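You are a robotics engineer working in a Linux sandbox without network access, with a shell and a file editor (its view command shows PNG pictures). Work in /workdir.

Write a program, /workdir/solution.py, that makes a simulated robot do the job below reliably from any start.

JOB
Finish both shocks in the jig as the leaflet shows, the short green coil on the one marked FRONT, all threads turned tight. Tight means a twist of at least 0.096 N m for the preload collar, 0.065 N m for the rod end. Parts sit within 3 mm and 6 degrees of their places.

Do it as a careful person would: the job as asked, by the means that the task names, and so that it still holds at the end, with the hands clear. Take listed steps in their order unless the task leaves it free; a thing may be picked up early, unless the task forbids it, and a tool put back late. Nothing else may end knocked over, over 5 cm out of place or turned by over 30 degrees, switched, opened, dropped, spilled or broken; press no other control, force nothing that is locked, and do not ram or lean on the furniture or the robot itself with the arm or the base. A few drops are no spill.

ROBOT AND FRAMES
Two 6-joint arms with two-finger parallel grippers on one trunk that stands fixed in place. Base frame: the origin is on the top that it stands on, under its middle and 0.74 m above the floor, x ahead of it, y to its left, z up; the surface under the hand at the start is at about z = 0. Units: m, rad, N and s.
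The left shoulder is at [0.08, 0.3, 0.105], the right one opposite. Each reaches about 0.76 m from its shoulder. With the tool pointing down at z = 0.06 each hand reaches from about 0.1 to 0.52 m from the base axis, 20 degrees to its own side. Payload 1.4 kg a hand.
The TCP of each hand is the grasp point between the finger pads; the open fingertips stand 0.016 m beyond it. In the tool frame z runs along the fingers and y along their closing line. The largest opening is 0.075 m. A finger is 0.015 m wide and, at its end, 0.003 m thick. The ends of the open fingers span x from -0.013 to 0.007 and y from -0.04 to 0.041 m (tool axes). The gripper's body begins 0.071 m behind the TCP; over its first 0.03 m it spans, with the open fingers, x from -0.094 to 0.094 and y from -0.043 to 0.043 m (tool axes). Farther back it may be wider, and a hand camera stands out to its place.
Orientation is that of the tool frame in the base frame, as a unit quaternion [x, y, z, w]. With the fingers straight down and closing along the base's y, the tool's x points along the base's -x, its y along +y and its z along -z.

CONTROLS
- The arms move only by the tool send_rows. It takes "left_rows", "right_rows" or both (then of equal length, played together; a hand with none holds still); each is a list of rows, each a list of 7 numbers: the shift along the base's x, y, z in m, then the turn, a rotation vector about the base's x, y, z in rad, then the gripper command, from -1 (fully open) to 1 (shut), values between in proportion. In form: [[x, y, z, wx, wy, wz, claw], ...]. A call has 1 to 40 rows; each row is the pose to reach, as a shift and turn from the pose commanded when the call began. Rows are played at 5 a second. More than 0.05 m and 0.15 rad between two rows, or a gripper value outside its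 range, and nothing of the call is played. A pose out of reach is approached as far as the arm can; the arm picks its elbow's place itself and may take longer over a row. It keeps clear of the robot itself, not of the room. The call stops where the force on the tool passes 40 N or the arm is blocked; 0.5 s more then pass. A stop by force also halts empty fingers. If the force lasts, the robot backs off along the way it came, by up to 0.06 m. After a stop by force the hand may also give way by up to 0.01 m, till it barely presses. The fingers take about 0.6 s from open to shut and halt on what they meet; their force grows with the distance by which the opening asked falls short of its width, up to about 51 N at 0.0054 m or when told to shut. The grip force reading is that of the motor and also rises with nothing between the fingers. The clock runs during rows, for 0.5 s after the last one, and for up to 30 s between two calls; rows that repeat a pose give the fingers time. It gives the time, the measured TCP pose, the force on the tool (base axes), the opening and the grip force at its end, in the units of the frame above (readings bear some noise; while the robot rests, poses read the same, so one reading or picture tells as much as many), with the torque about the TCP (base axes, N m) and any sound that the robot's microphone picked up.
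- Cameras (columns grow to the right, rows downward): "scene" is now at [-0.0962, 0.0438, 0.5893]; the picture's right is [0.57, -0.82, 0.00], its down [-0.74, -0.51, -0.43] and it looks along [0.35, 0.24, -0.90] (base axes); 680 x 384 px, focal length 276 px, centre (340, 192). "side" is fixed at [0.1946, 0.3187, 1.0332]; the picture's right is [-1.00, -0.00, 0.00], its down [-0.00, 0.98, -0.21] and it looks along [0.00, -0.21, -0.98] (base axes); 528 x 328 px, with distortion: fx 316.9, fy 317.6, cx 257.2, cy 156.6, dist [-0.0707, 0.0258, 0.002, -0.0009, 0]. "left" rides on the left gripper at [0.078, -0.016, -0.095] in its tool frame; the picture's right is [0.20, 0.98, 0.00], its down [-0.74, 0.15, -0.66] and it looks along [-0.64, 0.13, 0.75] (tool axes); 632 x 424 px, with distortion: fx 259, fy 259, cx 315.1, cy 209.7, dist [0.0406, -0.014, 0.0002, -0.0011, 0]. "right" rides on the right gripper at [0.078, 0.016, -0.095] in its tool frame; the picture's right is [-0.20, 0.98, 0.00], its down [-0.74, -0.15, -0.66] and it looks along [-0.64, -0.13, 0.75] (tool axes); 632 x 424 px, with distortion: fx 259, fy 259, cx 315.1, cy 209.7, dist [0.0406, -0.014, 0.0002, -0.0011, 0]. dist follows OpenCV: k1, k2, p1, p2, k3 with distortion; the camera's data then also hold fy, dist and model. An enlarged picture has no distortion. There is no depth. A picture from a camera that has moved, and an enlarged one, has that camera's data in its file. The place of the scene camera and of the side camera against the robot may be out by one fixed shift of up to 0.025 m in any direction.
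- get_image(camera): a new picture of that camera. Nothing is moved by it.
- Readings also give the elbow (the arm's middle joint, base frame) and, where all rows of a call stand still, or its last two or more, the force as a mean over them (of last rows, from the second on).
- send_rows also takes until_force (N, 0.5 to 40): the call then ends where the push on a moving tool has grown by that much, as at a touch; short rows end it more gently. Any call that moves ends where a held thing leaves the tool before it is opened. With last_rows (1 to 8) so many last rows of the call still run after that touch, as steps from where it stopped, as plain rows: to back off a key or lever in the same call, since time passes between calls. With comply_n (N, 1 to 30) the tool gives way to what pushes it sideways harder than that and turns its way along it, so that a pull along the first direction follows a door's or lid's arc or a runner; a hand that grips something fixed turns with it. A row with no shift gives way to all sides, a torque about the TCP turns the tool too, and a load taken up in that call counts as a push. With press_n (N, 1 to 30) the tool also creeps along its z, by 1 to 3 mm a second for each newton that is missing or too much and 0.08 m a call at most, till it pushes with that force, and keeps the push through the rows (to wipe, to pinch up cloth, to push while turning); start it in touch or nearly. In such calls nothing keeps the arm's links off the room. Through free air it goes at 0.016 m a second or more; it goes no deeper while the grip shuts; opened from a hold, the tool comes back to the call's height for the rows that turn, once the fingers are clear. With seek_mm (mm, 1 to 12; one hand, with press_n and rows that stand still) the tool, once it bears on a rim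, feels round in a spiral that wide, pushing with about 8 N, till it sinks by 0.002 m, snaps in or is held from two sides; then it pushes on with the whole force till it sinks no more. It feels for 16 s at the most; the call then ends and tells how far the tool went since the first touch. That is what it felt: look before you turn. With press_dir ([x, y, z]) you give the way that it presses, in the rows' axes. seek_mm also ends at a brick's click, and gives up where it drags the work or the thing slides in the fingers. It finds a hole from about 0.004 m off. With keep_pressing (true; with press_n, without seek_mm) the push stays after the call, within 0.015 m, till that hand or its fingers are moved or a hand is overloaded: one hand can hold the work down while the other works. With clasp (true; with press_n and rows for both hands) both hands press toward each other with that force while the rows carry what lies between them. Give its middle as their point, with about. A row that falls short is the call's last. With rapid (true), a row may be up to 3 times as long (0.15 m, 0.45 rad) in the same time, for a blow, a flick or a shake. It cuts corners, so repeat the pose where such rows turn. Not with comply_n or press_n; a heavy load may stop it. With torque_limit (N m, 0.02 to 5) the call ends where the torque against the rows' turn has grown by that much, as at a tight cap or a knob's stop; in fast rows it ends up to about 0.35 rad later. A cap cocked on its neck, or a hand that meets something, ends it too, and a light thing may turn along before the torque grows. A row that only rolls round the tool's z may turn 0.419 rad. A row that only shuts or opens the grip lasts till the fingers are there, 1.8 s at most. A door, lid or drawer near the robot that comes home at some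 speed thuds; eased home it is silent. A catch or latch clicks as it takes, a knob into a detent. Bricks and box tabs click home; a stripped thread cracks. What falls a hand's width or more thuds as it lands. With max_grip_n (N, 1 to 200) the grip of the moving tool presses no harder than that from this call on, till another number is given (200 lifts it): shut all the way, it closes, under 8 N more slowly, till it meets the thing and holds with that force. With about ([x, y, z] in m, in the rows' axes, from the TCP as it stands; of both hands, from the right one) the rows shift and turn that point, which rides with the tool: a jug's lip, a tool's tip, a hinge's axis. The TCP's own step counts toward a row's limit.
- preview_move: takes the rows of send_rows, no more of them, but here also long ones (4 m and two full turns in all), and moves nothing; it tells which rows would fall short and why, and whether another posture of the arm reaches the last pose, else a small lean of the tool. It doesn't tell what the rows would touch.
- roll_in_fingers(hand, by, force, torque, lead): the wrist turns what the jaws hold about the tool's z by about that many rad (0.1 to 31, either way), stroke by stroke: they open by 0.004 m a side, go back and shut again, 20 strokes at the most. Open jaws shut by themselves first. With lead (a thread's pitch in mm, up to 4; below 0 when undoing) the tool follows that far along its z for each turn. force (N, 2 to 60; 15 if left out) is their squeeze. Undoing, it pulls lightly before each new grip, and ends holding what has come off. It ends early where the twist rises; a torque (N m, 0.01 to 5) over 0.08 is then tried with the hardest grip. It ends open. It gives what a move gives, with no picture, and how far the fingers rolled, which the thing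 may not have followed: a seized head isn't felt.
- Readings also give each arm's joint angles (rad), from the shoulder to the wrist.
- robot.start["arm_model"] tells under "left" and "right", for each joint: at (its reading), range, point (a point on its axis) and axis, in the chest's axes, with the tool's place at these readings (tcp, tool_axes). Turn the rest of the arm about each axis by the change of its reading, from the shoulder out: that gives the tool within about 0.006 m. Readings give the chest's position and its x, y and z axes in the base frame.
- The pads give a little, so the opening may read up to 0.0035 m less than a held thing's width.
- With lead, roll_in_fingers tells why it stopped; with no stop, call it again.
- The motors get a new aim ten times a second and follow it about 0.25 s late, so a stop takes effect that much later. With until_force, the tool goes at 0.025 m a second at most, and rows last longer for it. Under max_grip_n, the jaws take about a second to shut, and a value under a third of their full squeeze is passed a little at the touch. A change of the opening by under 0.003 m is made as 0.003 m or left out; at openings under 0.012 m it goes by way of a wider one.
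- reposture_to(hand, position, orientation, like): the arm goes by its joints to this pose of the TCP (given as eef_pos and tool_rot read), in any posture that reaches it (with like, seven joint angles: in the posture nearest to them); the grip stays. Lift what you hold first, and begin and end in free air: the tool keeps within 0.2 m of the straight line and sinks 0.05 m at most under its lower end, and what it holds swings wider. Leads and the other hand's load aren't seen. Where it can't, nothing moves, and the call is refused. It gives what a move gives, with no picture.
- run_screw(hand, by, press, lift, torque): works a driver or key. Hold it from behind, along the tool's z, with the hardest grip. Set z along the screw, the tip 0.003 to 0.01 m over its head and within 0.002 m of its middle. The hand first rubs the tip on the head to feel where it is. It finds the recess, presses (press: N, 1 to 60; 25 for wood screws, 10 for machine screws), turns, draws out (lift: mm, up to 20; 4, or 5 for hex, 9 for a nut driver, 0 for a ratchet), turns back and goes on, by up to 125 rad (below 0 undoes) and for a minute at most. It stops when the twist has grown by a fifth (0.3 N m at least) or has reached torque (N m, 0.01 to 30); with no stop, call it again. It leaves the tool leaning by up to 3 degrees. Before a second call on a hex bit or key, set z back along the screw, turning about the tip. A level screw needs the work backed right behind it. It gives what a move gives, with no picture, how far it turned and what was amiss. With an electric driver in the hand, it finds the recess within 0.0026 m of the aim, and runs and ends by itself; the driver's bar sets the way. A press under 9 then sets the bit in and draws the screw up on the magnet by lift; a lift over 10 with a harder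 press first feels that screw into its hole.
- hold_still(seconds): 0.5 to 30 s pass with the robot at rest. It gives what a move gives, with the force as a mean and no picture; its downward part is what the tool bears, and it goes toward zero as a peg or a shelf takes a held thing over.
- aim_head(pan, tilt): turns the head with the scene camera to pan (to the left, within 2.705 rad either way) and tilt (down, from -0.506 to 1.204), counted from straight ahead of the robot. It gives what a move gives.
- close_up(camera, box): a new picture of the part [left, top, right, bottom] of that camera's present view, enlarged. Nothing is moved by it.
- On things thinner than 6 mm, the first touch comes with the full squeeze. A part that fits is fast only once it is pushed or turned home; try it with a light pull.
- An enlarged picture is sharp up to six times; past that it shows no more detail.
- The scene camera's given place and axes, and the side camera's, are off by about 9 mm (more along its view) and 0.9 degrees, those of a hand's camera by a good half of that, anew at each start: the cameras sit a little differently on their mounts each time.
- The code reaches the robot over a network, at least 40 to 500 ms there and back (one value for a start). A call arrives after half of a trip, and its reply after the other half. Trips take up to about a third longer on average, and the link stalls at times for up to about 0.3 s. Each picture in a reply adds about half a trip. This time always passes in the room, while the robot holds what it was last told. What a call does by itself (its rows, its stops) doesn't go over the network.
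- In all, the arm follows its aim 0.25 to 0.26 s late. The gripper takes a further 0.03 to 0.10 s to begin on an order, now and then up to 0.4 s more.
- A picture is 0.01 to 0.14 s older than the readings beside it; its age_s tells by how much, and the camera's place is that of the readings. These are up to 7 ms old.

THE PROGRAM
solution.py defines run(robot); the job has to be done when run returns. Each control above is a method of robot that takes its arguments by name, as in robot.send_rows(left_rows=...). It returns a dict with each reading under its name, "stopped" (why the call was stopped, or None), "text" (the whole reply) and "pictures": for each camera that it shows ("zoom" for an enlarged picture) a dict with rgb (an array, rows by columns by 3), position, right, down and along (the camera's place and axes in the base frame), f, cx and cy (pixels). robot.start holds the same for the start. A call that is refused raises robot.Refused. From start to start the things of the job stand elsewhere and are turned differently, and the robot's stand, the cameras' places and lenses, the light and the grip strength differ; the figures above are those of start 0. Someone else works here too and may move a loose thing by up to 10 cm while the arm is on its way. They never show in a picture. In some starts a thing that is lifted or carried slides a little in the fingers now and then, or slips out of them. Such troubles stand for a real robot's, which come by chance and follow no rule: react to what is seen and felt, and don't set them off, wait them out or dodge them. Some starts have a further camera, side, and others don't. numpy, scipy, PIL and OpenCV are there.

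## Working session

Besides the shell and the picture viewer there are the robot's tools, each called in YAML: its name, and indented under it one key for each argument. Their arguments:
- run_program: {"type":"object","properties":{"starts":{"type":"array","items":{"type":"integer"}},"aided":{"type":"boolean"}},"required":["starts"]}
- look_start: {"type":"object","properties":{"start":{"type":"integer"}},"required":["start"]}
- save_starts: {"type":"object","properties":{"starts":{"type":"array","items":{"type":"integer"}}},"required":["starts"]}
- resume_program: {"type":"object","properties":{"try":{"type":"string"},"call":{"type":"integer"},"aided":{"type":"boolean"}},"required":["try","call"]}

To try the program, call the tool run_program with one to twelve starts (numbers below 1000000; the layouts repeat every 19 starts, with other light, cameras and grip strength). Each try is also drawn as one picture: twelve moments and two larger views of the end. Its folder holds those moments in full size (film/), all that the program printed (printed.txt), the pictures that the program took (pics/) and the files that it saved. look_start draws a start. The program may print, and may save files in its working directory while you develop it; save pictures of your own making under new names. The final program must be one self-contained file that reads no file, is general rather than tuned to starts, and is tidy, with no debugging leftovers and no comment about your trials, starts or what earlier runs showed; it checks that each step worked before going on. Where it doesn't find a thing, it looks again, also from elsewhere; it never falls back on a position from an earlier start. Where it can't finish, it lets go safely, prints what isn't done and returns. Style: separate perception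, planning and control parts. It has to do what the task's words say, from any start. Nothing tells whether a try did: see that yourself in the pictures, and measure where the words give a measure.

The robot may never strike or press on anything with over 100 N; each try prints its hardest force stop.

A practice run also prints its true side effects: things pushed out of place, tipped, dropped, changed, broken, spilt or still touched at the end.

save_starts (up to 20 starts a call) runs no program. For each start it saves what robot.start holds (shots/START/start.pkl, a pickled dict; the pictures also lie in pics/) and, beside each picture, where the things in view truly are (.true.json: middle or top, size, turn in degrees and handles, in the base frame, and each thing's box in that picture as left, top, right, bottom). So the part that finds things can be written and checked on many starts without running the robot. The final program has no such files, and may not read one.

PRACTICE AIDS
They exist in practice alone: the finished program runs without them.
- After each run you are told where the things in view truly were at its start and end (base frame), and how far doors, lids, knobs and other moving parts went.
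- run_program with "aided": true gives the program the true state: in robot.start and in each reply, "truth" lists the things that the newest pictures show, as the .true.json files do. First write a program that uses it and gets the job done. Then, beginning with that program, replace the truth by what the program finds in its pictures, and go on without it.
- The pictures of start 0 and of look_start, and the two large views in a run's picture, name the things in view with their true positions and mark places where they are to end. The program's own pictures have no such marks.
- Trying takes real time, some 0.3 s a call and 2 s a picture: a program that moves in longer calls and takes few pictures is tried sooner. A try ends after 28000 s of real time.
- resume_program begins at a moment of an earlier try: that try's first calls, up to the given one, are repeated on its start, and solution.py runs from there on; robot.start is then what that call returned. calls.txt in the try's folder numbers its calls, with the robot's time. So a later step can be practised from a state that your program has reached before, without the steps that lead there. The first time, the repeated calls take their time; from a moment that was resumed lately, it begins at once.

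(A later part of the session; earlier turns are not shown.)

```bash
cd /workdir; cat src/g_task.py
```

```text
# =============================================================================
# Planning: what is known of the scene, and the choice of grips and places
# =============================================================================

HOVER = 35 * MM
SIGHT = 0.45
HEADINGS = np.arange(-180, 180, 10) * DEG
PARKED = np.array([0.15, -0.5, 1.65, 1.4, 0, 0])


class Part:
    """A loose part; while it is held, its pose is given in the tool's frame."""

    def __init__(self, kind, pose):
        self.kind, self.pose = kind, pose

    @property
    def centre(self):
        return transform(self.pose, self.kind.height / 2 * Z)


class Scene:
    """Where everything is believed to be."""

    def __init__(self, calibration):
        self.calibration = calibration
        self.parts, self.furniture, self.clutter = [], [], []
        self.limits = np.array([0.45, 0.5, 0.5])  # how far the arms may go ahead, to the left and to the right
        self.floor = 0.14  # the hands stay above this while the table is unknown
        self.mounted = {shock: [] for shock in SHOCKS}

    @property
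    def jig(self):
        return self.calibration.jig

    def missing(self):
        """The kinds of which more are needed than are known."""
        needed = [kind for shock in SHOCKS for kind in shock.seats if kind not in self.mounted[shock]]
        return [kind for kind in dict.fromkeys(needed) if needed.count(kind) > len(self.loose(kind))]

    def loose(self, kind):
        return [part for part in self.parts if part.kind is kind]

    def on_axis(self, shock, height):
        return self.jig @ shock.frame @ make_pose(height * Z)

    def mounted_shape(self, *kinds):
        """The mounted parts of these kinds, in the jig's frame."""
        return [solid for shock in SHOCKS for kind in self.mounted[shock] if kind in kinds
                for solid in placed(kind.shape, shock.frame @ make_pose(shock.seats[kind] * Z))]

    def obstacles(self):
        walls = [Obstacle(make_pose((limit + 1) * way), (1, 1, 1)) for limit, way in zip(self.limits, (X, Y, -Y))]
        return self.bodies() + self.clutter + walls

    def bodies(self):
        """The things whose shapes are known."""
        found = [upright(make_pose((-0.02, 0, 0)), 0.07, 0, 0.7), *self.furniture]
        found += [upright(part.pose, part.kind.radius, 0, part.kind.height, part) for part in self.parts]
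        if self.jig is not None:
            found += [upright(self.jig, (0.024, 0.072), 0, 0.024), upright(self.jig, (0.012, 0.09), 0, 0.006)]
            for shock in SHOCKS:
                frame = self.on_axis(shock, 0)
                found += [upright(frame @ KNOB_FRAME, 0.009, 0.0315, 0.0385), upright(frame @ KNOB_FRAME, 0.002, 0, 0.032),
                          upright(frame, 0.01, 0, shock.body_top + 0.008, shock),
                          upright(frame, 0.002, 0, shock.tip, shock)]
                found += [upright(frame, kind.radius, 0, shock.seats[kind] + kind.height, shock)
                          for kind in self.mounted[shock]]
        return found


def grip_poses(frames, pitch, reach):
    """Tool poses that grip at the origin of each frame, across its z axis, with the tips reach below it."""
    axes = frames[:, :3, :3] @ hand_axes(0, pitch)
    sine, cosine = -unit(axes[:, 2, ::2]).T
    x = (1 + 5 * sine) * MM
    z = FINGERTIP - (reach - np.maximum((7 * MM - x) * sine, (-5 * MM - x) * sine)) / np.maximum(cosine, 0.6)
    poses = frames.copy()
    poses[:, :3, :3] = axes
    poses[:, :3, 3] -= axes[:, :, 0] * x[:, None] + axes[:, :, 2] * z[:, None]
    return poses


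def grip_places(part):
    """Where the part can be gripped, as (its pose, frame, spins, pitches, width, merit); angles in degrees.

    Only a grip with the merit 0 is good enough to mount the part with.
    """
    kind, pose = part.kind, part.pose
    around, from_above = np.arange(0, 360, 10), np.arange(-30, 51, 10)
    if kind is ROD_END:
        across, flat = np.r_[-140:-45:8, 52:145:8], np.pi / 2 * X * -np.sign(pose[2, 1])
        return [(pose, make_pose(EYE_HEIGHT * Z), (-90, 90), across, 14 * MM, 0),
                (pose, make_pose(6 * MM * Z), (-115, -90, -65, 65, 90, 115), across, 13 * MM, -0.3),
                (pose, make_pose(17 * MM * Z, flat), (-115, -65, 65, 115), from_above, 22 * MM, -0.6),
                (pose, make_pose(14 * MM * Z, flat), (0, 180), from_above, 28 * MM, -0.5)]
    if kind in COILS:
        return [(end, make_pose(height * Z), around, np.arange(-90, 91, 10), 26 * MM, 0)
                for end in (pose, pose @ make_pose(kind.height * Z, np.pi * X)) if end[2, 2] > -0.7
                for height in (kind.height / 2, kind.height - 17 * MM)]
    return [(pose, make_pose((5.5 if kind is COLLAR else 6.3) * MM * Z), around, from_above, 2 * kind.radius, 0)]


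def grips(part, skewed):
    """Ways to take the part from above, as (tool poses, the part's pose, opening, merit).

    Skewed grips are off centre, lean sideways and open less, to get at a part in a tight spot.
    """
    skews = [make_pose(shift * MM * X, lean * DEG * X) for shift in (-3, 0, 3) for lean in (-18, -9, 0, 9, 18)]
    skews = make_pose(12 * MM * Z) @ np.array(skews if skewed else [ORIGIN]) @ make_pose(-12 * MM * Z)
    reach = (3.2 if part.kind is ROD_END else 10 if part.kind in COILS else 4) * MM
    for pose, frame, spins, pitches, width, merit in grip_places(part):
        frames = pose @ frame @ spun(np.multiply(spins, DEG))
        for pitch in pitches:
            tools = np.vstack(grip_poses(frames, pitch * DEG, reach)[:, None] @ skews)
            tools = tools[(tools[:, 2, 2] < -0.55) & (np.abs(tools[:, 2, 1]) < 0.55)]
            if len(tools):
                yield tools, pose, width + (6 if skewed else 9) * MM, merit - skewed


def lift_over(part, tools):
    """How far the tool has to rise from a grip for the fingertips to be well above the part."""
    top = part.centre[2] + abs(part.pose[2, 2]) * part.kind.height / 2 + norm(part.pose[:2, 2]) * part.kind.radius
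    return max(HOVER, top + FINGERTIP + 10 * MM - np.min(tools[..., 2, 3]))


def square_hold(hold):
    """The held part's frame, spun about its own axis so that its y axis follows the closing line."""
    x = unit(np.cross(Y, hold[:3, 2]))
    return make_pose(hold[:3, 3], np.c_[x, np.cross(hold[:3, 2], x), hold[:3, 2]])


def release_height(kind, shock):
    return shock.tip - 75 * MM if kind is COLLAR else shock.seats[kind]


def resting_pose(kind, pose, share):
    """The part, turned by a share of the way from pose to how it would rest, on the table at the origin."""
    axis = pose[:3, 2]
    if abs(axis[2]) > 0.7:
        turn = swing(axis, np.sign(axis[2]) * Z)
    elif kind is ROD_END:
        turn = swing(np.sign(pose[2, 1]) * pose[:3, 1], Z + 0.14 * unit(axis * (1, 1, 0)))
    else:
        turn = swing(axis, axis * (1, 1, 0))
    rest = make_pose(turn=rotation(share * turn) @ pose[:3, :3]) @ make_pose(-kind.height / 2 * Z)
    return moved(rest, -lowest_point(kind, rest) * Z)


class Pick:
    """A planned grip on a part, and whether the part can be mounted without setting it down again."""

    def __init__(self, score, arm, part, pose, tool, opening, direct):
        self.score, self.arm, self.part, self.pose = score, arm, part, pose
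        self.tool, self.opening, self.direct = tool, opening, direct
        self.lift = lift_over(part, tool)


class Strokes:
    """A plan for turning a part: the grip, the heading to come in by and the headings of a stroke."""

    def __init__(self, arm, height, pitch, entry, headings):
        self.arm, self.height, self.pitch, self.entry, self.headings = arm, height, pitch, entry, headings
        self.sweep = headings[0] - headings[-1]


class Planner:
    """Chooses arms, grips and places by the room that they leave."""

    def __init__(self, scene, arms):
        self.scene, self.arms = scene, arms
        self.random = np.random.default_rng(0)
        self.mishaps = []

    @staticmethod
    def parked(arm):
        return PARKED * (np.sign(arm.kinematics.base[1]), 1, 1, 1, 1, 1)

    def other(self, arm):
        return self.arms[1 - self.arms.index(arm)]

    def space(self, arm, gap, held=None, ignore=None, other_parked=True):
        other = self.other(arm)
        obstacles = [each for each in self.scene.obstacles() if ignore is None or each.owner is not ignore]
        obstacles += limbs(other.kinematics, self.parked(other) if other_parked else other.joints)
        balls = hand_balls(gap) if held is None else np.vstack([part_balls(held.kind, held.pose), hand_balls(gap)])
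        return Space(arm.kinematics, obstacles, balls, self.scene.floor)

    def rate(self, arm, space, paths):
        """Scores from 0 to 3 for tool poses stacked by path and station; negative where a path is barred."""
        joints = arm.kinematics.joints(paths)
        margin = arm.margin(joints).min(1)
        scores = np.full(len(paths), -9.0)
        usable = margin > 0.04
        if usable.any():
            room = space.clearance(joints[usable].reshape(-1, 6)).reshape(usable.sum(), -1).min(1)
            scores[usable] = np.where(room < 0, room, 1.7 * ramp(room, 0, 6 * MM) + 0.3 * ramp(room, 0, 20 * MM)
                                      + np.sqrt(ramp(margin[usable], 0.04, 0.6)))
        for pose in self.mishaps:
            alike = (np.abs(paths - pose)[..., :3, :] < (0.3, 0.3, 0.3, 0.04)).all((2, 3)).any(1)
            scores[alike & (scores > 0)] *= 0.7
        return scores

    def openness(self, arm, target, eyes, ignore=None):
        """How well each of the eyes sees the target: 1 or more if freely, below 0 if something is in the way."""
        other, along = self.other(arm), np.geomspace(0.1, 1, 12)[:, None, None] * (eyes - target)
        bodies = self.scene.bodies() + limbs(other.kinematics, self.parked(other))
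        room = np.min([each.distance(target + along) for each in bodies if ignore is None or each.owner is not ignore], axis=0)
        return (room / np.minimum(0.4 * np.linalg.norm(along, axis=-1), 0.03)).min(0)

    def vantage(self, arm, target, earlier, ignore):
        """A score and joint angles for a close, steep and open view of the target, unlike the earlier angles."""
        q = self.random.uniform((-1.9, -0.9, 0.5, 0.3, -0.8, -1.7), (1.9, 1, 2.3, 1.75, 0.8, 1.7), (20000, 6))
        cameras = arm.kinematics.pose(q) @ arm.model.mount
        sights = cameras[:, :3, 3] - target
        right, down, ahead = -np.einsum("ni,nij->jn", sights, cameras[:, :3, :3])
        framed = (np.abs(right) < 0.35 * ahead) & (np.abs(down + 0.47 * ahead) < 0.12 * ahead) & (arm.margin(q) > 0.08)
        q, sights = q[framed], sights[framed]
        if not len(q):
            return -np.inf, None
        openness = self.openness(arm, target, target + sights, ignore)
        novelty = np.min([np.linalg.norm(q - each, axis=1) for each in earlier] + [np.full(len(q), 1.5)], axis=0)
        clearance = self.space(arm, MAX_GAP).clearance(q)
        scores = (3 * ramp(openness, -1, 1) + novelty + ramp(unit(sights)[:, 2], 0.4, 0.85) + 10 * clearance
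                  - 8 * np.abs(np.linalg.norm(sights, axis=1) - 0.25) - 0.07 * np.abs(q - arm.joints).sum(1))
        scores[(clearance < 0.028) | (openness < -0.5)] = -np.inf
        return scores.max(), q[scores.argmax()]

    def mounting(self, arm, kind, hold, shock):
        """The best score and heading for lowering a part that is held like this onto the shock."""
        heights = np.linspace(shock.tip + 14 * MM, release_height(kind, shock), 3)
        stations = np.array([self.scene.on_axis(shock, height) for height in heights])
        paths = stations @ spun(HEADINGS)[:, None] @ inverse(square_hold(hold))
        scores = self.rate(arm, self.space(arm, 2 * kind.radius + 12 * MM), paths)
        scores = np.where(scores < 0, scores, scores * (0.9 + 0.1 * np.cos(HEADINGS)))
        return scores.max(), HEADINGS[scores.argmax()]

    def pick(self, part, shock):
        """The best way to take the part with the shock in mind; None if there is none."""
        picks = self.picks(part, shock, {})
        if all(pick.score < 1.2 for pick in picks):
            picks += self.picks(part, shock, {}, skewed=True)
        return max(picks, key=lambda pick: pick.score, default=None)

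    def picks(self, part, shock, mountings, only_direct=False, skewed=False):
        picks = []
        for (tools, pose, opening, merit), arm in itertools.product(grips(part, skewed), self.arms):
            hold = inverse(tools[0]) @ pose
            key = arm, merit, *np.round(hold[::2, 2], 2), round(hold[:3, 3] @ hold[:3, 2] / (6 * MM))
            if key not in mountings:
                fit_to_mount = merit == 0 and part.kind in shock.seats
                mountings[key] = self.mounting(arm, part.kind, hold, shock)[0] if fit_to_mount else 0
            direct = mountings[key] > 2
            if direct or not only_direct:
                paths = np.stack([make_pose(lift * Z) @ tools for lift in (0, lift_over(part, tools))], axis=1)
                scores = self.rate(arm, self.space(arm, opening, ignore=part), paths)
                tools, scores = tools[scores > 0], scores[scores > 0] + merit + 0.5 * direct * mountings[key]
                if len(tools):
                    scores -= np.abs(tools[:, 2, 1]) + 0.9 * (np.arcsin(tools[:, 2, 0]) + 0.25) ** 2
                    scores -= ramp(self.openness(arm, part.centre, (tools @ arm.model.mount)[:, :3, 3], part), 0.3, -0.3)
                    picks.append(Pick(scores.max(), arm, part, pose, tools[scores.argmax()], opening, direct))
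        return picks

    def free_spots(self, room, from_jig):
        """Places on the table between the arms with at least that much room, the roomiest first."""
        grid = np.array(list(itertools.product(np.arange(0.09, 0.37, 0.015), np.arange(-0.39, 0.4, 0.015), [0.005])))
        obstacles = self.scene.obstacles() + [upright(make_pose(arm.kinematics.base), 0.11, -1, 1) for arm in self.arms]
        free = np.minimum(np.min([each.distance(grid) for each in obstacles], axis=0), room + 0.04)
        worth = np.where(free > room, 1 + free - 0.05 * np.linalg.norm(grid - 0.2 * X, axis=1), 0)
        worth[np.linalg.norm(grid - self.scene.jig[:3, 3], axis=1) < from_jig] = 0
        while worth.max() > 0:
            spot = grid[worth.argmax()]
            worth[np.linalg.norm(grid - spot, axis=1) < 0.05] = 0
            yield spot * (1, 1, 0)

    def relay(self, arm, shock):
        """The tool pose with which to set the held part down, to take it again for the shock."""
        kind, mountings, best, best_score = arm.held.kind, {}, None, -1
        space = self.space(arm, arm.gap + 12 * MM)
        for least, share in itertools.product((1.5, 0), (1, 0.5, 0)):
            resting = resting_pose(kind, arm.pick.tool @ arm.held.pose, share)
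            standing = abs(resting[2, 2]) > 0.7
            room = max(kind.radius, 0 if standing else kind.height / 2) + 18 * MM
            for spot in itertools.islice(self.free_spots(room, 0.2 if standing and kind in COILS else 0), 12):
                tools = make_pose(spot) @ spun(HEADINGS[::2]) @ resting @ inverse(arm.held.pose)
                scores = self.rate(arm, space, np.stack([make_pose(up * Z) @ tools for up in (3 * MM, HOVER)], axis=1))
                for i in np.argsort(-scores)[:min((scores > least).sum(), 1 if standing else len(tools))]:
                    picks = self.picks(Part(kind, tools[i] @ arm.held.pose), shock, mountings, only_direct=True)
                    score = scores[i] / 3 + max((pick.score for pick in picks), default=0)
                    if score > best_score:
                        best, best_score = tools[i], score
                if best_score > 5:
                    break
            if best is not None:
                return best
        raise Setback(f"no room to set the {kind.name} down")

    def turning_poses(self, shock, height, pitch, headings):
        return grip_poses(self.scene.on_axis(shock, height) @ spun(headings), pitch, 4 * MM)

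    def way_in(self, shock, height, pitch, headings):
        """Tool poses, by heading and station, from above the shaft down to a grip at that height."""
        if height > shock.tip:
            stations = [(height + 22 * MM, max(pitch, 25 * DEG)), (height, pitch)]
        else:
            stations = [(shock.tip + 15 * MM, 30 * DEG), (shock.tip - 30 * MM, 10 * DEG),
                        (shock.tip - 70 * MM, pitch), (height, pitch)]
        return np.stack([self.turning_poses(shock, *station, headings) for station in stations], axis=1)

    def strokes(self, kind, shock):
        """The plan with the longest strokes for screwing the part down; None if there is no room."""
        height = shock.seats[kind] + (6.5 * MM if kind is COLLAR else EYE_HEIGHT + 1 * MM)
        headings, plans = HEADINGS[::-1], []
        for arm, pitch in itertools.product(self.arms, np.multiply((-12, -10) if kind is COLLAR else (10, 20, 30), DEG)):
            space = self.space(arm, 40 * MM)
            free = self.rate(arm, space, self.turning_poses(shock, height, pitch, headings)[:, None]) > 1.8
            way_in = self.way_in(shock, height, pitch, headings)
            entry = self.rate(arm, space, way_in)
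            for run in np.split(np.flatnonzero(free), np.flatnonzero(np.diff(np.flatnonzero(free)) > 1) + 1):
                if len(run) > 3 and entry[run].max() > 1:
                    plans.append(Strokes(arm, height, pitch, headings[run[entry[run].argmax()]], headings[run]))
        return max(plans, key=lambda plan: plan.sweep, default=None)

    def blocker(self, shock, is_possible):
        """A pick of a loose part without which is_possible() holds, or None."""
        parts = self.scene.parts
        for part in sorted(parts, key=lambda each: -each.kind.height):
            self.scene.parts = [each for each in parts if each is not part]
            helps = is_possible()
            self.scene.parts = parts
            pick = self.pick(part, shock) if helps else None
            if pick:
                pick.direct = False
                return pick
        return None


class Coverage:
    """Places on the table, each weighted by how much it is still worth a look."""

    def __init__(self, centre, spread, furniture):
        self.places = np.array(list(itertools.product(np.arange(0, 0.53, 0.025), np.arange(-0.5, 0.51, 0.025), [0.005])))
        self.weights = 1 / (1 + (np.linalg.norm((self.places - centre)[:, :2], axis=1) / spread) ** 4)
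        for each in furniture:
            self.weights *= each.distance(np.linspace(self.places, self.places + 0.3 * Z, 20)).min(0) > 0
        self.nearness = np.exp(-(np.linalg.norm(self.places[:, None] - self.places, axis=2) / 0.08) ** 2)

    def next_target(self):
        """The place round which most is left to see; it counts for less from now on."""
        best = (self.nearness @ self.weights * self.weights ** 0.3).argmax()
        self.weights *= 1 - 0.6 * self.nearness[best]
        return self.places[best]

    def mark(self, view, mask):
        pixels = view.project(self.places)
        shown = view.contains(pixels, 15) & (sample(np.float32(mask), pixels[None])[0] < 0.5)
        self.weights *= 1 - 0.85 * shown * ramp(np.linalg.norm(self.places - view.eye, axis=1), SIGHT, SIGHT - 0.08)
```

```bash
cd /workdir; cat src/h_arm.py; cat mk.sh devtail.py x7.py xjob.py xtruth.py ls.py lg.sh ed.py
```

```text
# =============================================================================
# Control: one arm
# =============================================================================

FRICTION_LAG = np.array([4.0, 4.5, 4.5, 6.0, 6.0, 5.0]) / 1000
DITHER = np.array([1, -0.85, 0.7, -0.6, 0.5, -0.4, 0.3, -0.15, 0])


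def camera_pose(picture):
    axes = np.c_[picture["right"], picture["down"], picture["along"]]
    return make_pose(picture["position"], Rotation.from_matrix(axes).as_matrix())


class Camera:
    """Takes enlarged pictures of chosen points."""

    def __init__(self, robot, name):
        self.robot, self.name = robot, name
        self.full = robot.start["pictures"][name]
        self.grey = table_grey(self.full["rgb"])

    def frame(self, pose, points):
        """The box of the full picture that holds the points; the whole picture without points."""
        size = np.array(self.full["rgb"].shape[1::-1])
        if points is None:
            return [0, 0, int(size[0]), int(size[1])]
        local = transform(inverse(pose), points)
        pixels = self.full["f"] * local[:, :2] / np.maximum(local[:, 2:], 0.01) + (self.full["cx"], self.full["cy"])
        low, high = np.clip(pixels.min(0), 0, size), np.clip(pixels.max(0), 0, size)
        half = size / 2 * max(((high - low) / size).max(), 1 / 6)
        middle = np.clip((low + high) / 2, half, size - half)
        return [int(value) for value in np.r_[middle - half, middle + half]]

    def take(self, pose, points=None):
        return self.robot.close_up(camera=self.name, box=self.frame(pose, points))["pictures"]["zoom"]


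def table_grey(rgb):
    """The colour of the table: the median of the picture's greyish pixels that are not dark."""
    pixels = rgb[::3, ::3].reshape(-1, 3).astype(float)
    brightness = pixels.max(1)
    greyish = (np.ptp(pixels, axis=1) <= 0.3 * brightness) & (brightness >= 0.45 * np.percentile(brightness, 90))
    return np.maximum(np.median(pixels[greyish] if greyish.any() else pixels, axis=0), 1)


class Arm:
    """Moves one arm in true joint angles and poses, allowing for its errors and its friction."""

    def __init__(self, robot, side):
        self.robot, self.side = robot, side
        self.kinematics = Kinematics(robot.start["arm_model"][side], np.round(robot.start["chest position"], 3))
        self.camera = Camera(robot, side)
        self.read(robot.start)
        self.model = HandModel(self.kinematics, inverse(self.reading) @ camera_pose(self.camera.full))
        self.command = self.reading
        self.opening = MAX_GAP
        self.held = self.pick = None

    def read(self, reply):
        axes = Rotation.from_quat(reply[self.side + "_tool_rot"]).as_matrix()
        self.reading = make_pose(reply[self.side + "_eef_pos"], axes)
        self.gap = reply[self.side + "_finger_gap"]
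        self.force = np.array(reply.get(self.side + "_mean force", reply[self.side + "_ft_force"]))
        self.moment = np.array(reply[self.side + "_moment"])

    @property
    def motors(self):
        return self.kinematics.joints(self.reading)

    @property
    def joints(self):
        motors = self.motors
        return motors + self.model.offsets(motors)

    @property
    def pose(self):
        return self.kinematics.pose(self.joints)

    def to_motors(self, joints):
        return joints - self.model.offsets(joints - self.model.errors[6:12])

    def margin(self, joints):
        return self.kinematics.margin(joints - self.model.errors[6:12])

    def solve(self, poses, slack=0.0):
        joints = self.kinematics.joints(np.asarray(poses))
        if np.min(self.margin(joints)) < -slack:
            raise Setback("out of reach")
        return joints

    def send(self, motor_rows, **options):
        """Play motor angles, one row each unless a step is too long for one."""
        motor_rows = np.clip(motor_rows, self.kinematics.lower + 0.002, self.kinematics.upper - 0.002)
        poses = [self.command]
        for goal in self.kinematics.pose(motor_rows):
            poses += straight(poses[-1], goal, 0.048, 0.148)[1:]
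        for first in range(1, len(poses), 40):
            batch = poses[first:first + 40]
            rows = [[*difference(pose, self.command).tolist(), float(1 - 2 * self.opening / MAX_GAP)] for pose in batch]
            try:
                reply = self.robot.send_rows(**{self.side + "_rows": rows}, **options)
            except self.robot.Refused as refusal:
                raise Setback(f"the move was refused: {refusal}") from None
            self.read(reply)
            self.command = batch[-1]
            if reply["stopped"] or "out of reach" in reply["text"]:
                short = difference(self.command, self.reading)
                self.command = self.reading
                if reply["stopped"] or norm(short[:3]) > 10 * MM or norm(short[3:]) > 0.05:
                    raise Setback(reply["stopped"] or "out of reach")

    def rows_through(self, corners, speed=1.0):
        """Motor rows from the present command through true joint angles, easing in and out."""
        path = np.array([self.kinematics.joints(self.command)] + [self.to_motors(q) for q in corners])
        path = np.vstack([np.linspace(a, b, 12, endpoint=False) for a, b in zip(path, path[1:])] + [path[-1]])
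        poses = self.kinematics.pose(path)
        effort = np.max([np.linalg.norm(np.diff(poses[:, :3, 3], axis=0), axis=1) / 0.04,
                         np.linalg.norm(np.diff(poses[:, :3, :3], axis=0), axis=(1, 2)) / np.sqrt(2) / 0.14,
                         np.abs(np.diff(path, axis=0)).max(1) / 0.2], axis=0)
        progress = np.r_[0, np.cumsum(effort)] / speed
        count = int(progress[-1]) + 2
        pace = np.r_[0.5, np.ones(count - 2), 0.4]
        stations = np.cumsum(pace) / pace.sum() * progress[-1]
        return np.array([np.interp(stations, progress, column) for column in path.T]).T

    def travel(self, corners, speed=1.0):
        rows = self.rows_through(corners, speed)
        self.send(np.vstack([rows, rows[-1]]))

    def rows_along(self, poses):
        """Motor rows to each pose after the first, ahead by the lag that friction causes."""
        motors = np.array([self.to_motors(q) for q in self.solve(poses, slack=0.1)])
        return motors[1:] + FRICTION_LAG * np.tanh(np.diff(motors, axis=0) / 0.001)

    def follow(self, poses, **options):
        self.send(self.rows_along([self.pose, *poses]), **options)

    def line(self, *corners, step=10 * MM):
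        self.follow([pose for a, b in zip((self.pose, *corners), corners) for pose in straight(a, b, step, 0.12)[1:]])

    def rise(self, height):
        """Go straight up by this much, or as far as the arm reaches."""
        poses = np.array(straight(self.pose, moved(self.pose, height * Z), 10 * MM, 1)[1:])
        reachable = np.logical_and.accumulate(self.margin(self.kinematics.joints(poses)) > -0.03)
        if reachable.any():
            self.follow(poses[reachable])

    def settle(self, goal, tolerance=0.8 * MM, tries=3):
        """Go to a pose close by, and shake the joints free of their friction until the tool is there."""
        motors = self.to_motors(self.solve(goal, slack=0.1))
        shake = motors + 2.2 * np.outer(DITHER, FRICTION_LAG * (1, 1, -1, 1, -1, 1))
        for _ in range(tries):
            self.send(np.vstack([self.rows_along(straight(self.pose, goal, 8 * MM, 0.1))[:-1], shake]))
            error = difference(self.reading, self.command)
            self.command = moved(self.command, *(0.7 * np.clip(error, -0.006, 0.006)).reshape(2, 3))
            if norm(error[:3]) < tolerance:
                break

    def grip(self, opening, force=None):
        self.opening = opening
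        self.send([self.kinematics.joints(self.command)] * 2, **({} if force is None else {"max_grip_n": force}))

    def release(self):
        self.held = None
        self.grip(min(self.gap + 12 * MM, MAX_GAP))

    def look(self, points=None):
        """An enlarged picture of the points from this hand's camera."""
        picture = self.camera.take(self.model.camera(self.motors), points)
        self.reading = camera_pose(picture) @ inverse(self.model.nominal_mount)
        return self.locate(View(picture, None, self.camera.grey))

    def locate(self, view):
        """Give a view that was just taken the camera's pose, and tell it what the hand hides."""
        view.pose = self.model.camera(self.motors)
        view.hidden = placed(finger_shape(self.gap) + PALM, self.pose)
        return view

#!/bin/bash
cd /workdir; cat src/*.py devtail.py "$@" > solution.py; python3 -c "import ast;ast.parse(open('solution.py').read())"

# ---- development scaffolding ----
import pickle, time, os, traceback
np.set_printoptions(precision=2, suppress=True, linewidth=170)
SC = np.array([1000] * 3 + [180 / np.pi] * 3)
LOG = open('log.txt', 'w')
def log(*a): print(*a, file=LOG, flush=True)
class Spy:
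    n = 0
    last = None
    truth = None
    def __init__(s, rb): _register(); s.rb = rb; s.start = rb.start; s.Refused = rb.Refused
    def __getattr__(s, name):
        if name.startswith('__'): raise AttributeError(name)
        def f(**k):
            r = getattr(s.rb, name)(**k); Spy.n += 1
            if 'time_s' in r: Spy.last = r
            if 'zoom' in r.get('pictures', {}): cv2.imwrite(f'views/{Spy.n:03d}.png', r['pictures']['zoom']['rgb'][..., ::-1], [cv2.IMWRITE_PNG_COMPRESSION, 1])
            if r.get('truth'): Spy.truth = r['truth']
            odd = [l for l in r['text'].split('\n') if not l.startswith(('time_s', 'left_', 'right_', 'chest', 'head', 'taken')) and 'joints allow' not in l and 'of its own' not in l]
            if odd or r['stopped']: log('  !!', Spy.n, name, r['stopped'], odd)
            return r
        return f
    def __reduce__(s): return (int, ())
def true_things(name, near):
    T = [t for t in Spy.truth or [] if t['name'] == name]
    if T:
        t = min(T, key=lambda t: norm(np.array(t['centre']) - near)); return t['centre'], t['yaw'], t['tilt'], {k: v for k, v in t.items() if k not in ('name', 'centre', 'yaw', 'tilt', 'box', 'size')}
_look = Arm.look
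os.makedirs('views', exist_ok=True)
def look_logged(self, points=None):
    v = _look(self, points); v.n = Spy.n
    pickle.dump(dict(side=self.side, pose=v.pose, tool=self.pose, gap=self.gap, grey=self.camera.grey, f=v.focal, cx=v.centre[0] + .5, cy=v.centre[1] + .5, motors=self.motors), open(f'views/{Spy.n:03d}.pkl', 'wb'))
    return v
Arm.look = look_logged

import sys, types
def _register():
    m = types.ModuleType(__name__); m.__dict__.update(globals()); sys.modules[__name__] = m
Kind.__reduce__ = Shock.__reduce__ = lambda s: [n for n, v in globals().items() if v is s and n.isupper()][0]

_run, _survey, _complete = run, Job.survey, Job.complete
def survey(s): _survey(s); s.T = s.robot.start.get('truth'); save(s, 'survey'); log('PARTS', fmt(s.scene.parts), fmt(s.scene.missing()))
def complete(s, kind, shock): _complete(s, kind, shock); save(s, 'done%d' % len(s.done))
Job.survey, Job.complete = survey, complete
def run(robot):
    try: _run(Spy(robot))
    except Exception: log(traceback.format_exc()); print('CRASH')
    log('END cpu', time.process_time())
def fmt(x):
    if isinstance(x, np.ndarray) and x.shape == (4, 4): return '<%s z%s>' % ((x[:3, 3] * 1000).round(1), x[:3, 2].round(3))
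    if isinstance(x, Fit): return 'Fit(%.2f,%d,%s)' % (x.support, x.count, fmt(x.pose))
    if isinstance(x, Pick): H = inverse(x.tool) @ x.pose; return 'Pick(%s %s %.2f th%d w%d %s)' % (x.arm.side, fmt(x.part), x.score, np.arctan2(-H[0, 2], -H[2, 2]) / DEG, x.opening * 1000, x.direct)
    if isinstance(x, Part): return x.kind.name + fmt(x.pose)
    if isinstance(x, Strokes): return 'Strokes(%s p%d %s)' % (x.arm.side, x.pitch / DEG, x.headings[[0, -1]] / DEG)
    if isinstance(x, float): return '%.4f' % x
    if isinstance(x, (list, tuple)): return '[' + ', '.join(map(fmt, x[:9])) + ']'
    return getattr(x, 'name', getattr(x, 'side', str(x)[:40]))
DEPTH = [0]
def traced(owner, name, before=False, args=True, after=None):
    f = getattr(owner, name) if owner else globals()[name]
    def g(*a, **k):
        A = ' '.join(map(fmt, a[1:None if args is True else 2])) if args else ''
        if before: log(' ' * DEPTH[0] + '%d > %s %s' % (Spy.n, name, A), 't=%.0f' % (Spy.last or {}).get('time_s', 0))
        DEPTH[0] += 1
        try: r = f(*a, **k)
        except Setback as e: log(' ' * DEPTH[0] + '%d SETBACK in %s: %s' % (Spy.n, name, e)); raise
        finally: DEPTH[0] -= 1
        if not before: log(' ' * DEPTH[0] + '%d %s %s -> %s' % (Spy.n, name, A, after(*a) if after else fmt(r)))
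        return r
    if owner: setattr(owner, name, g)
    else: globals()[name] = g
def armstate(a, *_): return 'lag %s j%s F%s M%s gap %.1f' % ((difference(a.reading, a.command)[:3] * 1000).round(1), ((a.kinematics.joints(a.command) - a.motors) * 1000).round().astype(int), a.force.round(1), a.moment, a.gap * 1000) + (' part ' + fmt(a.pose @ a.held.pose) if a.held else '')
for n in ('take', 'set_down', 'tighten', 'recover', 'complete', 'search'): traced(Job, n, True)
traced(Threading, 'run', True); traced(Screwing, 'run', True); traced(Workplace, 'measure'); traced(Planner, 'strokes'); traced(Screwing, 'stroke'); traced(Screwing, 'bears_twist')
traced(None, 'fit_part', args=1); traced(None, 'fit_fingers', args=False); traced(Workplace, 'visit', args=1); traced(Calibration, 'add_jig', args=False, after=lambda s, h, q, c, f: fmt(f) + str((h.play * 1000).round(1)))
traced(Workplace, 'check_hold', after=lambda s, a: fmt(a.held) + str(true_things(a.held.kind.name, a.pose[:3, 3]) or '')[:40])
traced(Arm, 'follow', args=False, after=armstate); traced(Arm, 'settle', args=False, after=lambda a, g, *_: str((difference(a.pose, g) * SC).round(1)))
def save(job, name):
    job.snapshots = [s if isinstance(s[0], str) else (s[0].side, s[1], s[2].n, s[2].pose, s[3]) for s in job.snapshots]; log('SAVE', name, Spy.n); pickle.dump((job, Spy.n), open(name + '.pkl', 'wb'))
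def restore(robot, path):
    s, Spy.n = pickle.load(open('/workdir/runs/' + path + '.pkl', 'rb')); s.robot = robot
    for a in s.arms: a.robot = a.camera.robot = robot
    return s
def overlay(view, shapes, name):
    img = np.clip(view.rgb[..., ::-1] * 140, 0, 255).astype(np.uint8)
    for k, shape in enumerate(shapes):
        P, N, M = visible_edges(view, shape, [x for o in shapes if o is not shape for x in o] + view.hidden, 3 * norm(shape[0][1][:3, 3] - view.eye) / view.focal)
        for u in view.project(P): cv2.circle(img, (int(round(u[0])), int(round(u[1]))), 1, ((0, 255, 0), (255, 0, 255), (0, 255, 255))[k % 3], -1)
    cv2.imwrite(name, img)
KINDS = {k.name: k for k in (COLLAR, CUP, ROD_END, GREEN_COIL, ORANGE_COIL)}
def true_jig(T):
    l = min((t for t in T if t['name'] == 'leaflet'), key=lambda t: t['centre'][1])['centre']
    return make_pose([0.305 if l[0] > 0.5 else 0.255, l[1] + 0.51, 0])
def fill_scene(sc, T):
    A = ORIGIN if sc.jig is None else sc.jig @ inverse(true_jig(T)); sc.parts = []; sc.furniture = []
    for t in T:
        P = A @ make_pose(t['centre'], (0, 0, t['yaw'] * DEG)); h = np.array(t['size']) / 2
        if t['name'] == 'leaflet': sc.furniture.append(Obstacle(P @ make_pose((0, -0.096, -0.133), (-0.56, 0, 0)) @ make_pose((0, 0.02, 0.165)), (0.235, 0.02, 0.165), doubt=0.003))
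        elif t['name'] in KINDS:
            k = KINDS[t['name']]
            if t['tilt'] > 60: P = P @ make_pose(turn=(t['tilt'] * DEG, 0, 0))
            sc.parts.append(Part(k, P @ make_pose((0, 0, -k.height / 2))))
        elif t['name'] == 'peg board': sc.furniture += [upright(P, h[:2], -0.01, -0.002)] + [upright(P @ make_pose((*p * MM, 0)), 0.009, -0.01, 0.009) for p in PEG_PLACES]
        else: sc.furniture.append(Obstacle(P, h))
exec(open('/workdir/dv.py').read())
import types,os
exec(open('/workdir/xtruth.py').read())
class U(pickle.Unpickler):
    def find_class(s,m,n): return globals()[n] if n in globals() and not m.startswith(('numpy','builtins','scipy')) else super().find_class(m,n)
def job(path): return U(open(path,'rb')).load()[0]
def snaps(r,s):
    out=[]
    for side,m,n,pose,robot in s.snapshots:
        v=loadview(r,n);v.moved(pose@inverse(v.pose));v.robot=robot;out.append(v)
    return out
def short(k): return k.name.split()[-2 if k in COILS else -1]
def plan_map(s,T=None):
    sc=s.scene;im=np.full((*MAP_SIZE,3),255,np.uint8)
    for c in sc.clutter: im[c.aside==0]=cv2.applyColorMap(np.uint8([[c.half[2]/0.14*255+30]]),cv2.COLORMAP_JET)[0,0]
    t=Scene(sc.calibration)
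    if T: fill_scene(t,T)
    for O,col in ((t.bodies(),(0,0,0)),(sc.bodies(),(0,160,0))):
      for o in O: cv2.polylines(im,[cv2.convexHull(np.int32((o.points()-MAP_CORNER)[:,1::-1]*1000))],True,col,2)
    return im[::-1,::-1]
#!/bin/bash
# lg.sh run_start [from to]
f=/workdir/runs/$1/log.txt
if [ -z "$2" ]; then grep -E ' > (take|set_down|recover|search)|SETBACK|!!|measure|END|Error' $f | grep -v 'torque grew' | sed 's/preload //g; s/short //g; s/long //g; s/spring //g; s/  */ /g; s/; the commanded pose.*//' | cut -c1-130
else awk -v a=$2 -v b=$3 '{n=($1=="!!")?$2:$1} n>=a&&n<=b' $f | sed 's/preload //g; s/short //g; s/long //g; s/spring //g; s/  */ /g' | cut -c1-${W:-170}; fi
def sub(path, *pairs):
    s=open(path).read()
    for a,b in zip(pairs[::2],pairs[1::2]):
        assert a in s,(path,a); s=s.replace(a,b)
    open(path,'w').write(s)
def between(path,a,b,new):
    s=open(path).read(); i=s.index(a); j=s.index(b,i) if b else len(s); open(path,'w').write(s[:i]+new+s[j:])
```

```bash
cd /workdir; cat dv.py mont.py; for s in 42 43; do echo == $s; ./lg.sh 029_start$s; done
```

```text
import pickle,glob,sys,time
for f in sorted(glob.glob('/workdir/src/*.py')): exec(compile(open(f).read(),f,'exec'))
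from mont import mont
np.set_printoptions(precision=2,suppress=True,linewidth=170)
SC=np.array([1000]*3+[180/np.pi]*3)
def campose(p): return make_pose(p['position'],Rotation.from_matrix(np.c_[p['right'],p['down'],p['along']]).as_matrix())
def draw(view,shape,others=(),k=1,img=None,col=(0,255,0),sp=3):
    if img is None: img=cv2.resize(np.clip(view.rgb[...,::-1]*140,0,255).astype(np.uint8),None,fx=k,fy=k,interpolation=cv2.INTER_CUBIC)
    if not len(shape): return img
    P,N,M=visible_edges(view,shape,[*others,*view.hidden],sp*norm(shape[0][1][:3,3]-view.eye)/view.focal)
    for u in (view.project(P)+0.5)*k-0.5: img[int(round(u[1])),int(round(u[0]))]=col
    return img
from scipy.spatial import cKDTree
def refine_geo(fn,G,free,groups,poses,spread,reach=3,expected=None,others=lambda k:(),damp=1.0):
    "groups: list of lists of views sharing one pose. fn(G,view)->shape"
    n=len(free);H=np.eye(n)*damp;b=np.zeros(n);res=[];back=[]
    for k,(vs,P) in enumerate(zip(groups,poses)):
        A=np.zeros((6+n,6+n));r=np.zeros(6+n)
        for v in vs:
            sp=4*norm(P[:3,3]-v.eye)/v.focal
            pts,nr,mat=visible_edges(v,placed(fn(G,v),P),[*others(k),*v.hidden],sp)
            if len(pts)<5:continue
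            u=v.project(pts);off,ql=find_edges(v,u,nr,mat,reach)
            Jg=np.zeros((len(u),n))
            for i,name in enumerate(free):
                G2=dict(G);G2[name]+=0.03;PP=[];TT=[]
                for so,po in placed(fn(G2,v),P):
                    a,t=so.contours((v.eye-po[:3,3])@po[:3,:3],sp);PP.append(transform(po,a));TT.append(t@po[:3,:3].T)
                PP=np.vstack(PP);d,j=cKDTree(PP).query(pts)
                Jg[:,i]=((v.project(PP[j])-u)*nr).sum(1)/0.03*(d<0.1*MM)
            Jf=np.c_[edge_jacobian(v,pts,nr,P[:3,3]),Jg];w=ql/(1+(off/max(0.8,reach/3))**2)**2
            A+=Jf.T*w@Jf;r+=Jf.T@(w*off);res.append(np.c_[off,ql,mat])
        pr=np.diag(1/np.square(spread));A[:6,:6]+=pr
        if expected is not None:r[:6]+=pr@difference(expected[k],P)
        S=np.linalg.solve(A[:6,:6],np.c_[A[:6,6:],r[:6]]);back.append(S)
        H+=A[6:,6:]-A[6:,:6]@S[:,:-1];b+=r[6:]-A[6:,:6]@S[:,-1]
    d=np.linalg.solve(H,b);G=dict(G)
    for i,name in enumerate(free):G[name]=round(float(G[name]+d[i]),3)
    poses=[moved(P,*(S[:,-1]-S[:,:-1]@d).reshape(2,3)) for P,S in zip(poses,back)]
    res=np.vstack(res)
    print({int(m):(len(x),round(float(np.mean(x[:,1]>0.25)),2),round(float(np.median(x[x[:,1]>0.25,0])),2),round(float(np.median(abs(x[x[:,1]>0.25,0]))),2)) for m in np.unique(res[:,2]) for x in [res[res[:,2]==m]]})
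    return G,poses
def loadview(run,n):
    d=pickle.load(open(f'{run}/views/{n:03d}.pkl','rb'));d['rgb']=cv2.imread(f'{run}/views/{n:03d}.png')[...,::-1]
    v=View(d,d['pose'],d['grey']);v.d=d;v.n=n
    if 'tool' in d:v.tool=d['tool'];v.hidden=placed(finger_shape(d['gap'])+PALM,d['tool'])
    return v
import sys,cv2,numpy as np
def mont(files,out,cols=2,scale=1.0,label=True):
    ims=[cv2.imread(f) if isinstance(f,str) else f for f in files]
    ims=[cv2.resize(i,None,fx=scale,fy=scale,interpolation=cv2.INTER_CUBIC if scale>1 else cv2.INTER_AREA) for i in ims]
    h=max(i.shape[0] for i in ims);w=max(i.shape[1] for i in ims)
    rows=(len(ims)+cols-1)//cols
    M=np.zeros((rows*h,cols*w,3),np.uint8)
    for k,i in enumerate(ims):
        i=i.copy()
        if label and isinstance(files[k],str): cv2.putText(i,'/'.join(files[k].split('/')[-3:]).replace('/pics',''),(3,14),0,0.45,(0,255,255),1)
        M[k//cols*h:k//cols*h+i.shape[0],k%cols*w:k%cols*w+i.shape[1]]=i
    cv2.imwrite(out,M)
if __name__=='__main__':
    mont(sys.argv[4:],sys.argv[1],int(sys.argv[2]),float(sys.argv[3]))
== 42
65 > search [0.3 0.11 0. ] 0.3000 22 t=69
 93 > take Pick(left collar<[ 385.8 -142.9 2.5] z[0.01 0. 1. ]> 4.30 th29 w39 True) t=113
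 97 SETBACK in take: the collar is not where it was
 97 > recover t=125
 98 > search [ 0.39 -0.14 0.01] 0.1200 8 t=127
 102 > take Pick(left collar<[206.5 112.4 4.6] z[ 0.02 -0.01 1. ]> 4.22 th20 w39 True) t=133
 195 measure collar FRONT -> 0.0002
 195 > take Pick(right collar<[ 386.9 -147.7 -2.6] z[-0. 0.01 1. ]> 1.63 th40 w36 False) t=337
 210 > set_down right REAR t=367
 217 > take Pick(right collar<[134.6 75.2 0.7] z[-0. -0.01 1. ]> 4.19 th29 w39 True) t=380
 293 measure collar REAR -> 0.0006
 293 > take Pick(left green coil<[319. -19.2 13.6] z[-0.83 -0.56 0.01]> 3.69 th-70 w35 True) t=574
 327 measure green coil FRONT -> -0.0013
 327 > take Pick(left orange coil<[315.1 356.7 9.4] z[0.22 0.97 0.03]> 1.77 th-70 w32 False) t=631
 339 > set_down left REAR t=655
 345 > take Pick(right orange coil<[ 354.9 -146.7 16.8] z[-0.23 0.97 -0.01]> 4.02 th-59 w35 True) t=674
END cpu 48.680070729
== 43
66 > search [ 0.3 -0.09 0. ] 0.3000 22 t=76
 90 > take Pick(left collar<[253.5 -59.5 0.5] z[-0.01 0.01 1. ]> 4.12 th29 w39 True) t=116
 !! 106 send_rows stopped in row 4 (left hand): the held thing left the tool
 106 SETBACK in run: stopped in row 4 (left hand): the held thing left the tool
 106 > recover t=149
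 108 > search [ 0.28 -0.06 0.18] 0.1200 8 t=152
 112 > take Pick(right collar<[ 295.5 -354. -0.2] z[0. 0.01 1. ]> 4.03 th20 w39 True) t=158
 187 measure collar FRONT -> 0.0003
 187 > take Pick(left collar<[251.9 -62.6 -0.9] z[ 0. -0.01 1. ]> 3.77 th40 w39 True) t=354
 252 measure collar REAR -> 0.0036
 314 measure collar REAR -> 0.0003
 314 > take Pick(right green coil<[ 298.3 -207. 1.3] z[ 0.03 -0. 1. ]> 4.19 th20 w35 True) t=641
 317 SETBACK in take: the green coil is not where it was
 317 > recover t=647
 318 > search [ 0.3 -0.21 0.04] 0.1200 8 t=649
 321 > take Pick(right green coil<[ 294.7 -225.7 12.1] z[0.1 0.93 0.36]> 2.64 th-79 w35 False) t=652
 332 > set_down right FRONT t=672
 338 > take Pick(left green coil<[ 176.2 -106.5 14.8] z[ 0.57 -0.82 -0. ]> 3.76 th-49 w35 True) t=685
 357 SETBACK in check_hold: the green coil can't be made out in the fingers
 357 SETBACK in run: the green coil can't be made out in the fingers
 357 > recover t=724
 359 > set_down left FRONT t=728
 366 > take Pick(left green coil<[375.9 271.4 18.4] z[-0.44 -0.9 -0.04]> 3.78 th70 w35 True) t=752
 405 measure green coil FRONT -> -0.0036
 417 measure green coil FRONT -> -0.0021
 424 measure green coil FRONT -> -0.0003
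 424 > take Pick(right orange coil<[202.7 187.5 -6.3] z[-0.01 -0.02 1. ]> 4.25 th29 w35 True) t=865
 456 measure orange coil REAR -> 0.0010
 456 > take Pick(left cup<[ 108.3 -108.7 -0.3] z[-0. 0. 1.]> 4.19 th29 w37 True) t=924
 489 measure cup FRONT -> 0.0000
 489 > take Pick(right cup<[ 141.2 -252. -0.1] z[-0. 0.01 1. ]> 3.15 th-9 w37 True) t=990
 519 measure cup REAR -> 0.0013
 519 > take Pick(right rod end<[ 342.1 -357.4 8.8] z[ 0.29 0.95 -0.15]> 3.74 th92 w23 True) t=1042
 !! 546 send_rows None ['heard: thud']
 556 SETBACK in stroke: the rod end is not on its thread
 559 SETBACK in run: the rod end is not on its thread
 559 SETBACK in tighten: the rod end is not on its thread
 559 > recover t=1126
 571 measure rod end FRONT -> None
 571 > search [ 0.3 -0.05 0. ] 0.1200 8 t=1145
 585 > take Pick(right rod end<[191. -28. 7.3] z[-0.21 -0.96 -0.16]> 3.05 th-59 w23 True) t=1168
 688 measure rod end FRONT -> 0.0006
END cpu 61.014797806
```

```bash
cd /workdir; ./lg.sh 029_start42 90 102; echo; ./lg.sh 029_start42 327 360; ls runs/029_start42/*.pkl; echo; ./lg.sh 029_start43 314 322; ./lg.sh 029_start43 571 586;  ./lg.sh 029_start43 686 700
```

```text
 91 visit [0.3 0.4 0.01] -> left
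 93 fit_part orange coil -> Fit(0.94,330,<[315.1 356.7 9.4] z[0.22 0.97 0.03]>)
93 > complete collar FRONT t=113
 93 > take Pick(left collar<[ 385.8 -142.9 2.5] z[0.01 0. 1. ]> 4.30 th29 w39 True) t=113
 96 settle -> [ 1.2 0.6 -2.4 0.2 0. -0.1]
 97 fit_part collar -> Fit(0.08,15,<[ 379.7 -142.6 0.9] z[-0.08 -0.04 1. ]>)
 97 SETBACK in take: the collar is not where it was
 97 > recover t=125
 98 follow -> lag [-0.8 -0.6 2.7] j[ 2 14 -18 15 1 1] F[-1.6 3. -2. ] M[ 0.01 -0.03 0. ] gap 39.0
 98 > search [ 0.39 -0.14 0.01] 0.1200 8 t=127
 100 visit [ 0.38 -0.15 0.01] -> right
 102 fit_part collar -> Fit(0.76,134,<[ 386.9 -147.7 -2.6] z[-0. 0.01 1. ]>)
 102 > take Pick(left collar<[206.5 112.4 4.6] z[ 0.02 -0.01 1. ]> 4.22 th20 w39 True) t=133

 327 fit_part green coil -> Fit(0.79,184,<[300.8 155.7 39.7] z[ 0.01 -0.01 1. ]>)
 327 measure green coil FRONT -> -0.0013
327 > complete orange coil REAR t=631
 327 > take Pick(left orange coil<[315.1 356.7 9.4] z[0.22 0.97 0.03]> 1.77 th-70 w32 False) t=631
 329 settle -> [ 0.7 0.4 -1.1 -0.1 0.2 -0.2]
 330 fit_part orange coil -> Fit(0.89,315,<[332.8 438.1 9.9] z[-0.24 -0.97 -0.03]>)
 331 settle -> [-1.5 -0.5 0.1 -0.2 0.2 -0.1]
 332 fit_part orange coil -> Fit(0.87,306,<[333.1 437.9 10. ] z[-0.24 -0.97 -0.04]>)
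 334 settle -> [-0.5 -0. -0.4 0. 0.1 0. ]
 335 fit_part orange coil -> Fit(0.87,305,<[333.2 437.3 10.1] z[-0.24 -0.97 -0.03]>)
 336 settle -> [ 0.4 -0.2 0.5 0.2 -0. -0.1]
 338 follow -> lag [-4.5 0.1 -5.6] j[ -2 -4 -17 6 5 1] F[ 0.4 0.5 -2.2] M[ 0. -0.02 0.03] gap 25.2 part <[328.5 437.1 41.2] z[-0.24 -0.97 -0.02]>
 339 fit_part orange coil -> Fit(0.87,298,<[325.6 437.2 41.6] z[-0.13 -0.99 -0.02]>)
 339 check_hold left -> orange coil<[-34.8 0.4 21. ] z[ 0.94 -0.01 -0.33]>([0.328, 0.387, 0.044], -7.0, 90, {'foot
 339 > set_down left REAR t=655
 341 fit_part orange coil -> Fit(0.88,308,<[ 352. -147.9 51.2] z[-0.23 0.97 -0.01]>)
 341 check_hold left -> orange coil<[-35.3 0.4 20.8] z[ 0.94 -0. -0.33]>([0.343, -0.109, 0.052], -164.0, 91, {'f
 342 settle -> [-0.5 0.3 -1.2 0. -0. 0.2]
 343 follow -> lag [-0.1 -0.6 5.7] j[ 2 9 7 -8 5 3] F[-1.9 1.5 0.1] M[ 0.01 -0.04 0.06] gap 25.2 part <[ 354.9 -146.7 16.8] z[-0.23 0.97 -0.01]>
 345 follow -> lag [-0.4 1.7 -6.6] j[ -1 -3 -18 12 2 -2] F[-3.5 4.5 -2.7] M[-0.05 -0.03 0.02] gap 37.2
 345 > take Pick(right orange coil<[ 354.9 -146.7 16.8] z[-0.23 0.97 -0.01]> 4.02 th-59 w35 True) t=674
 349 settle -> [ 0.2 -0.8 0.4 0.1 0.3 0.1]
 350 fit_part orange coil -> Fit(0.86,304,<[341.4 -60.1 8.3] z[ 0.24 -0.97 -0.01]>)
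 351 settle -> [-0.1 -0.7 0.3 0.1 0. -0. ]
 352 fit_part orange coil -> Fit(0.83,291,<[341.2 -59.2 7.6] z[ 0.24 -0.97 -0.01]>)
 353 follow -> lag [-2.8 -0.9 -5.8] j[ 0 -8 -12 6 1 -1] F[-1. -0.3 -1.8] M[ 0. -0.04 0.06] gap 35.0
runs/029_start42/done0.pkl
runs/029_start42/done1.pkl
runs/029_start42/done2.pkl
runs/029_start42/survey.pkl

 314 fit_part collar -> Fit(0.84,79,<[ 297.5 -130.2 32.3] z[ 0.02 -0.01 1. ]>)
 314 measure collar REAR -> 0.0003
314 > complete green coil FRONT t=641
 314 > take Pick(right green coil<[ 298.3 -207. 1.3] z[ 0.03 -0. 1. ]> 4.19 th20 w35 True) t=641
 316 settle -> [-0. 0.7 1.2 0. 0.1 -0. ]
 317 fit_part green coil -> Fit(0.27,78,<[ 303.3 -203.1 0.2] z[-0.24 0.05 0.97]>)
 317 SETBACK in take: the green coil is not where it was
 317 > recover t=647
 318 follow -> lag [-0.6 -1. -6.1] j[ 4 -5 -19 14 2 3] F[-0.9 0.3 -1.9] M[ 0. -0.06 -0.04] gap 34.8
 318 > search [ 0.3 -0.21 0.04] 0.1200 8 t=649
 319 visit [ 0.3 -0.2 0.01] -> right
 321 fit_part green coil -> Fit(0.85,227,<[ 294.7 -225.7 12.1] z[0.1 0.93 0.36]>)
 321 > take Pick(right green coil<[ 294.7 -225.7 12.1] z[0.1 0.93 0.36]> 2.64 th-79 w35 False) t=652
 571 fit_part rod end -> Fit(0.04,4,<[297.2 -45.7 116.8] z[-0.06 0.07 1. ]>)
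 571 measure rod end FRONT -> None
 571 > search [ 0.3 -0.05 0. ] 0.1200 8 t=1145
 572 visit [ 0.3 -0.05 0.01] -> right
 575 visit [0.25 0. 0.01] -> left
 578 visit [ 0.3 -0.12 0.01] -> right
 580 visit [ 0.2 -0.05 0.01] -> right
 582 visit [ 0.33 -0.07 0.01] -> right
 584 fit_part rod end -> Fit(0.28,13,<[244.5 39.1 8.8] z[-0.99 0.07 -0.1 ]>)
 585 fit_part rod end -> Fit(0.91,107,<[378.3 91.3 7.2] z[-0.46 -0.88 -0.14]>)
 585 > take Pick(right rod end<[191. -28. 7.3] z[-0.21 -0.96 -0.16]> 3.05 th-59 w23 True) t=1168
 686 visit [ 0.3 -0.05 0.06] -> left
 687 add_jig -> Fit(0.89,95,<[299.6 -86.4 0. ] z[ 0. -0. 1.]>)[-1.8 0.2 0.1 -0.2 2.1 1.8]
 688 fit_part rod end -> Fit(0.64,58,<[297.3 -45.5 118.5] z[ 0.01 -0.02 1. ]>)
 688 measure rod end FRONT -> 0.0006
688 > complete rod end REAR t=1434
```

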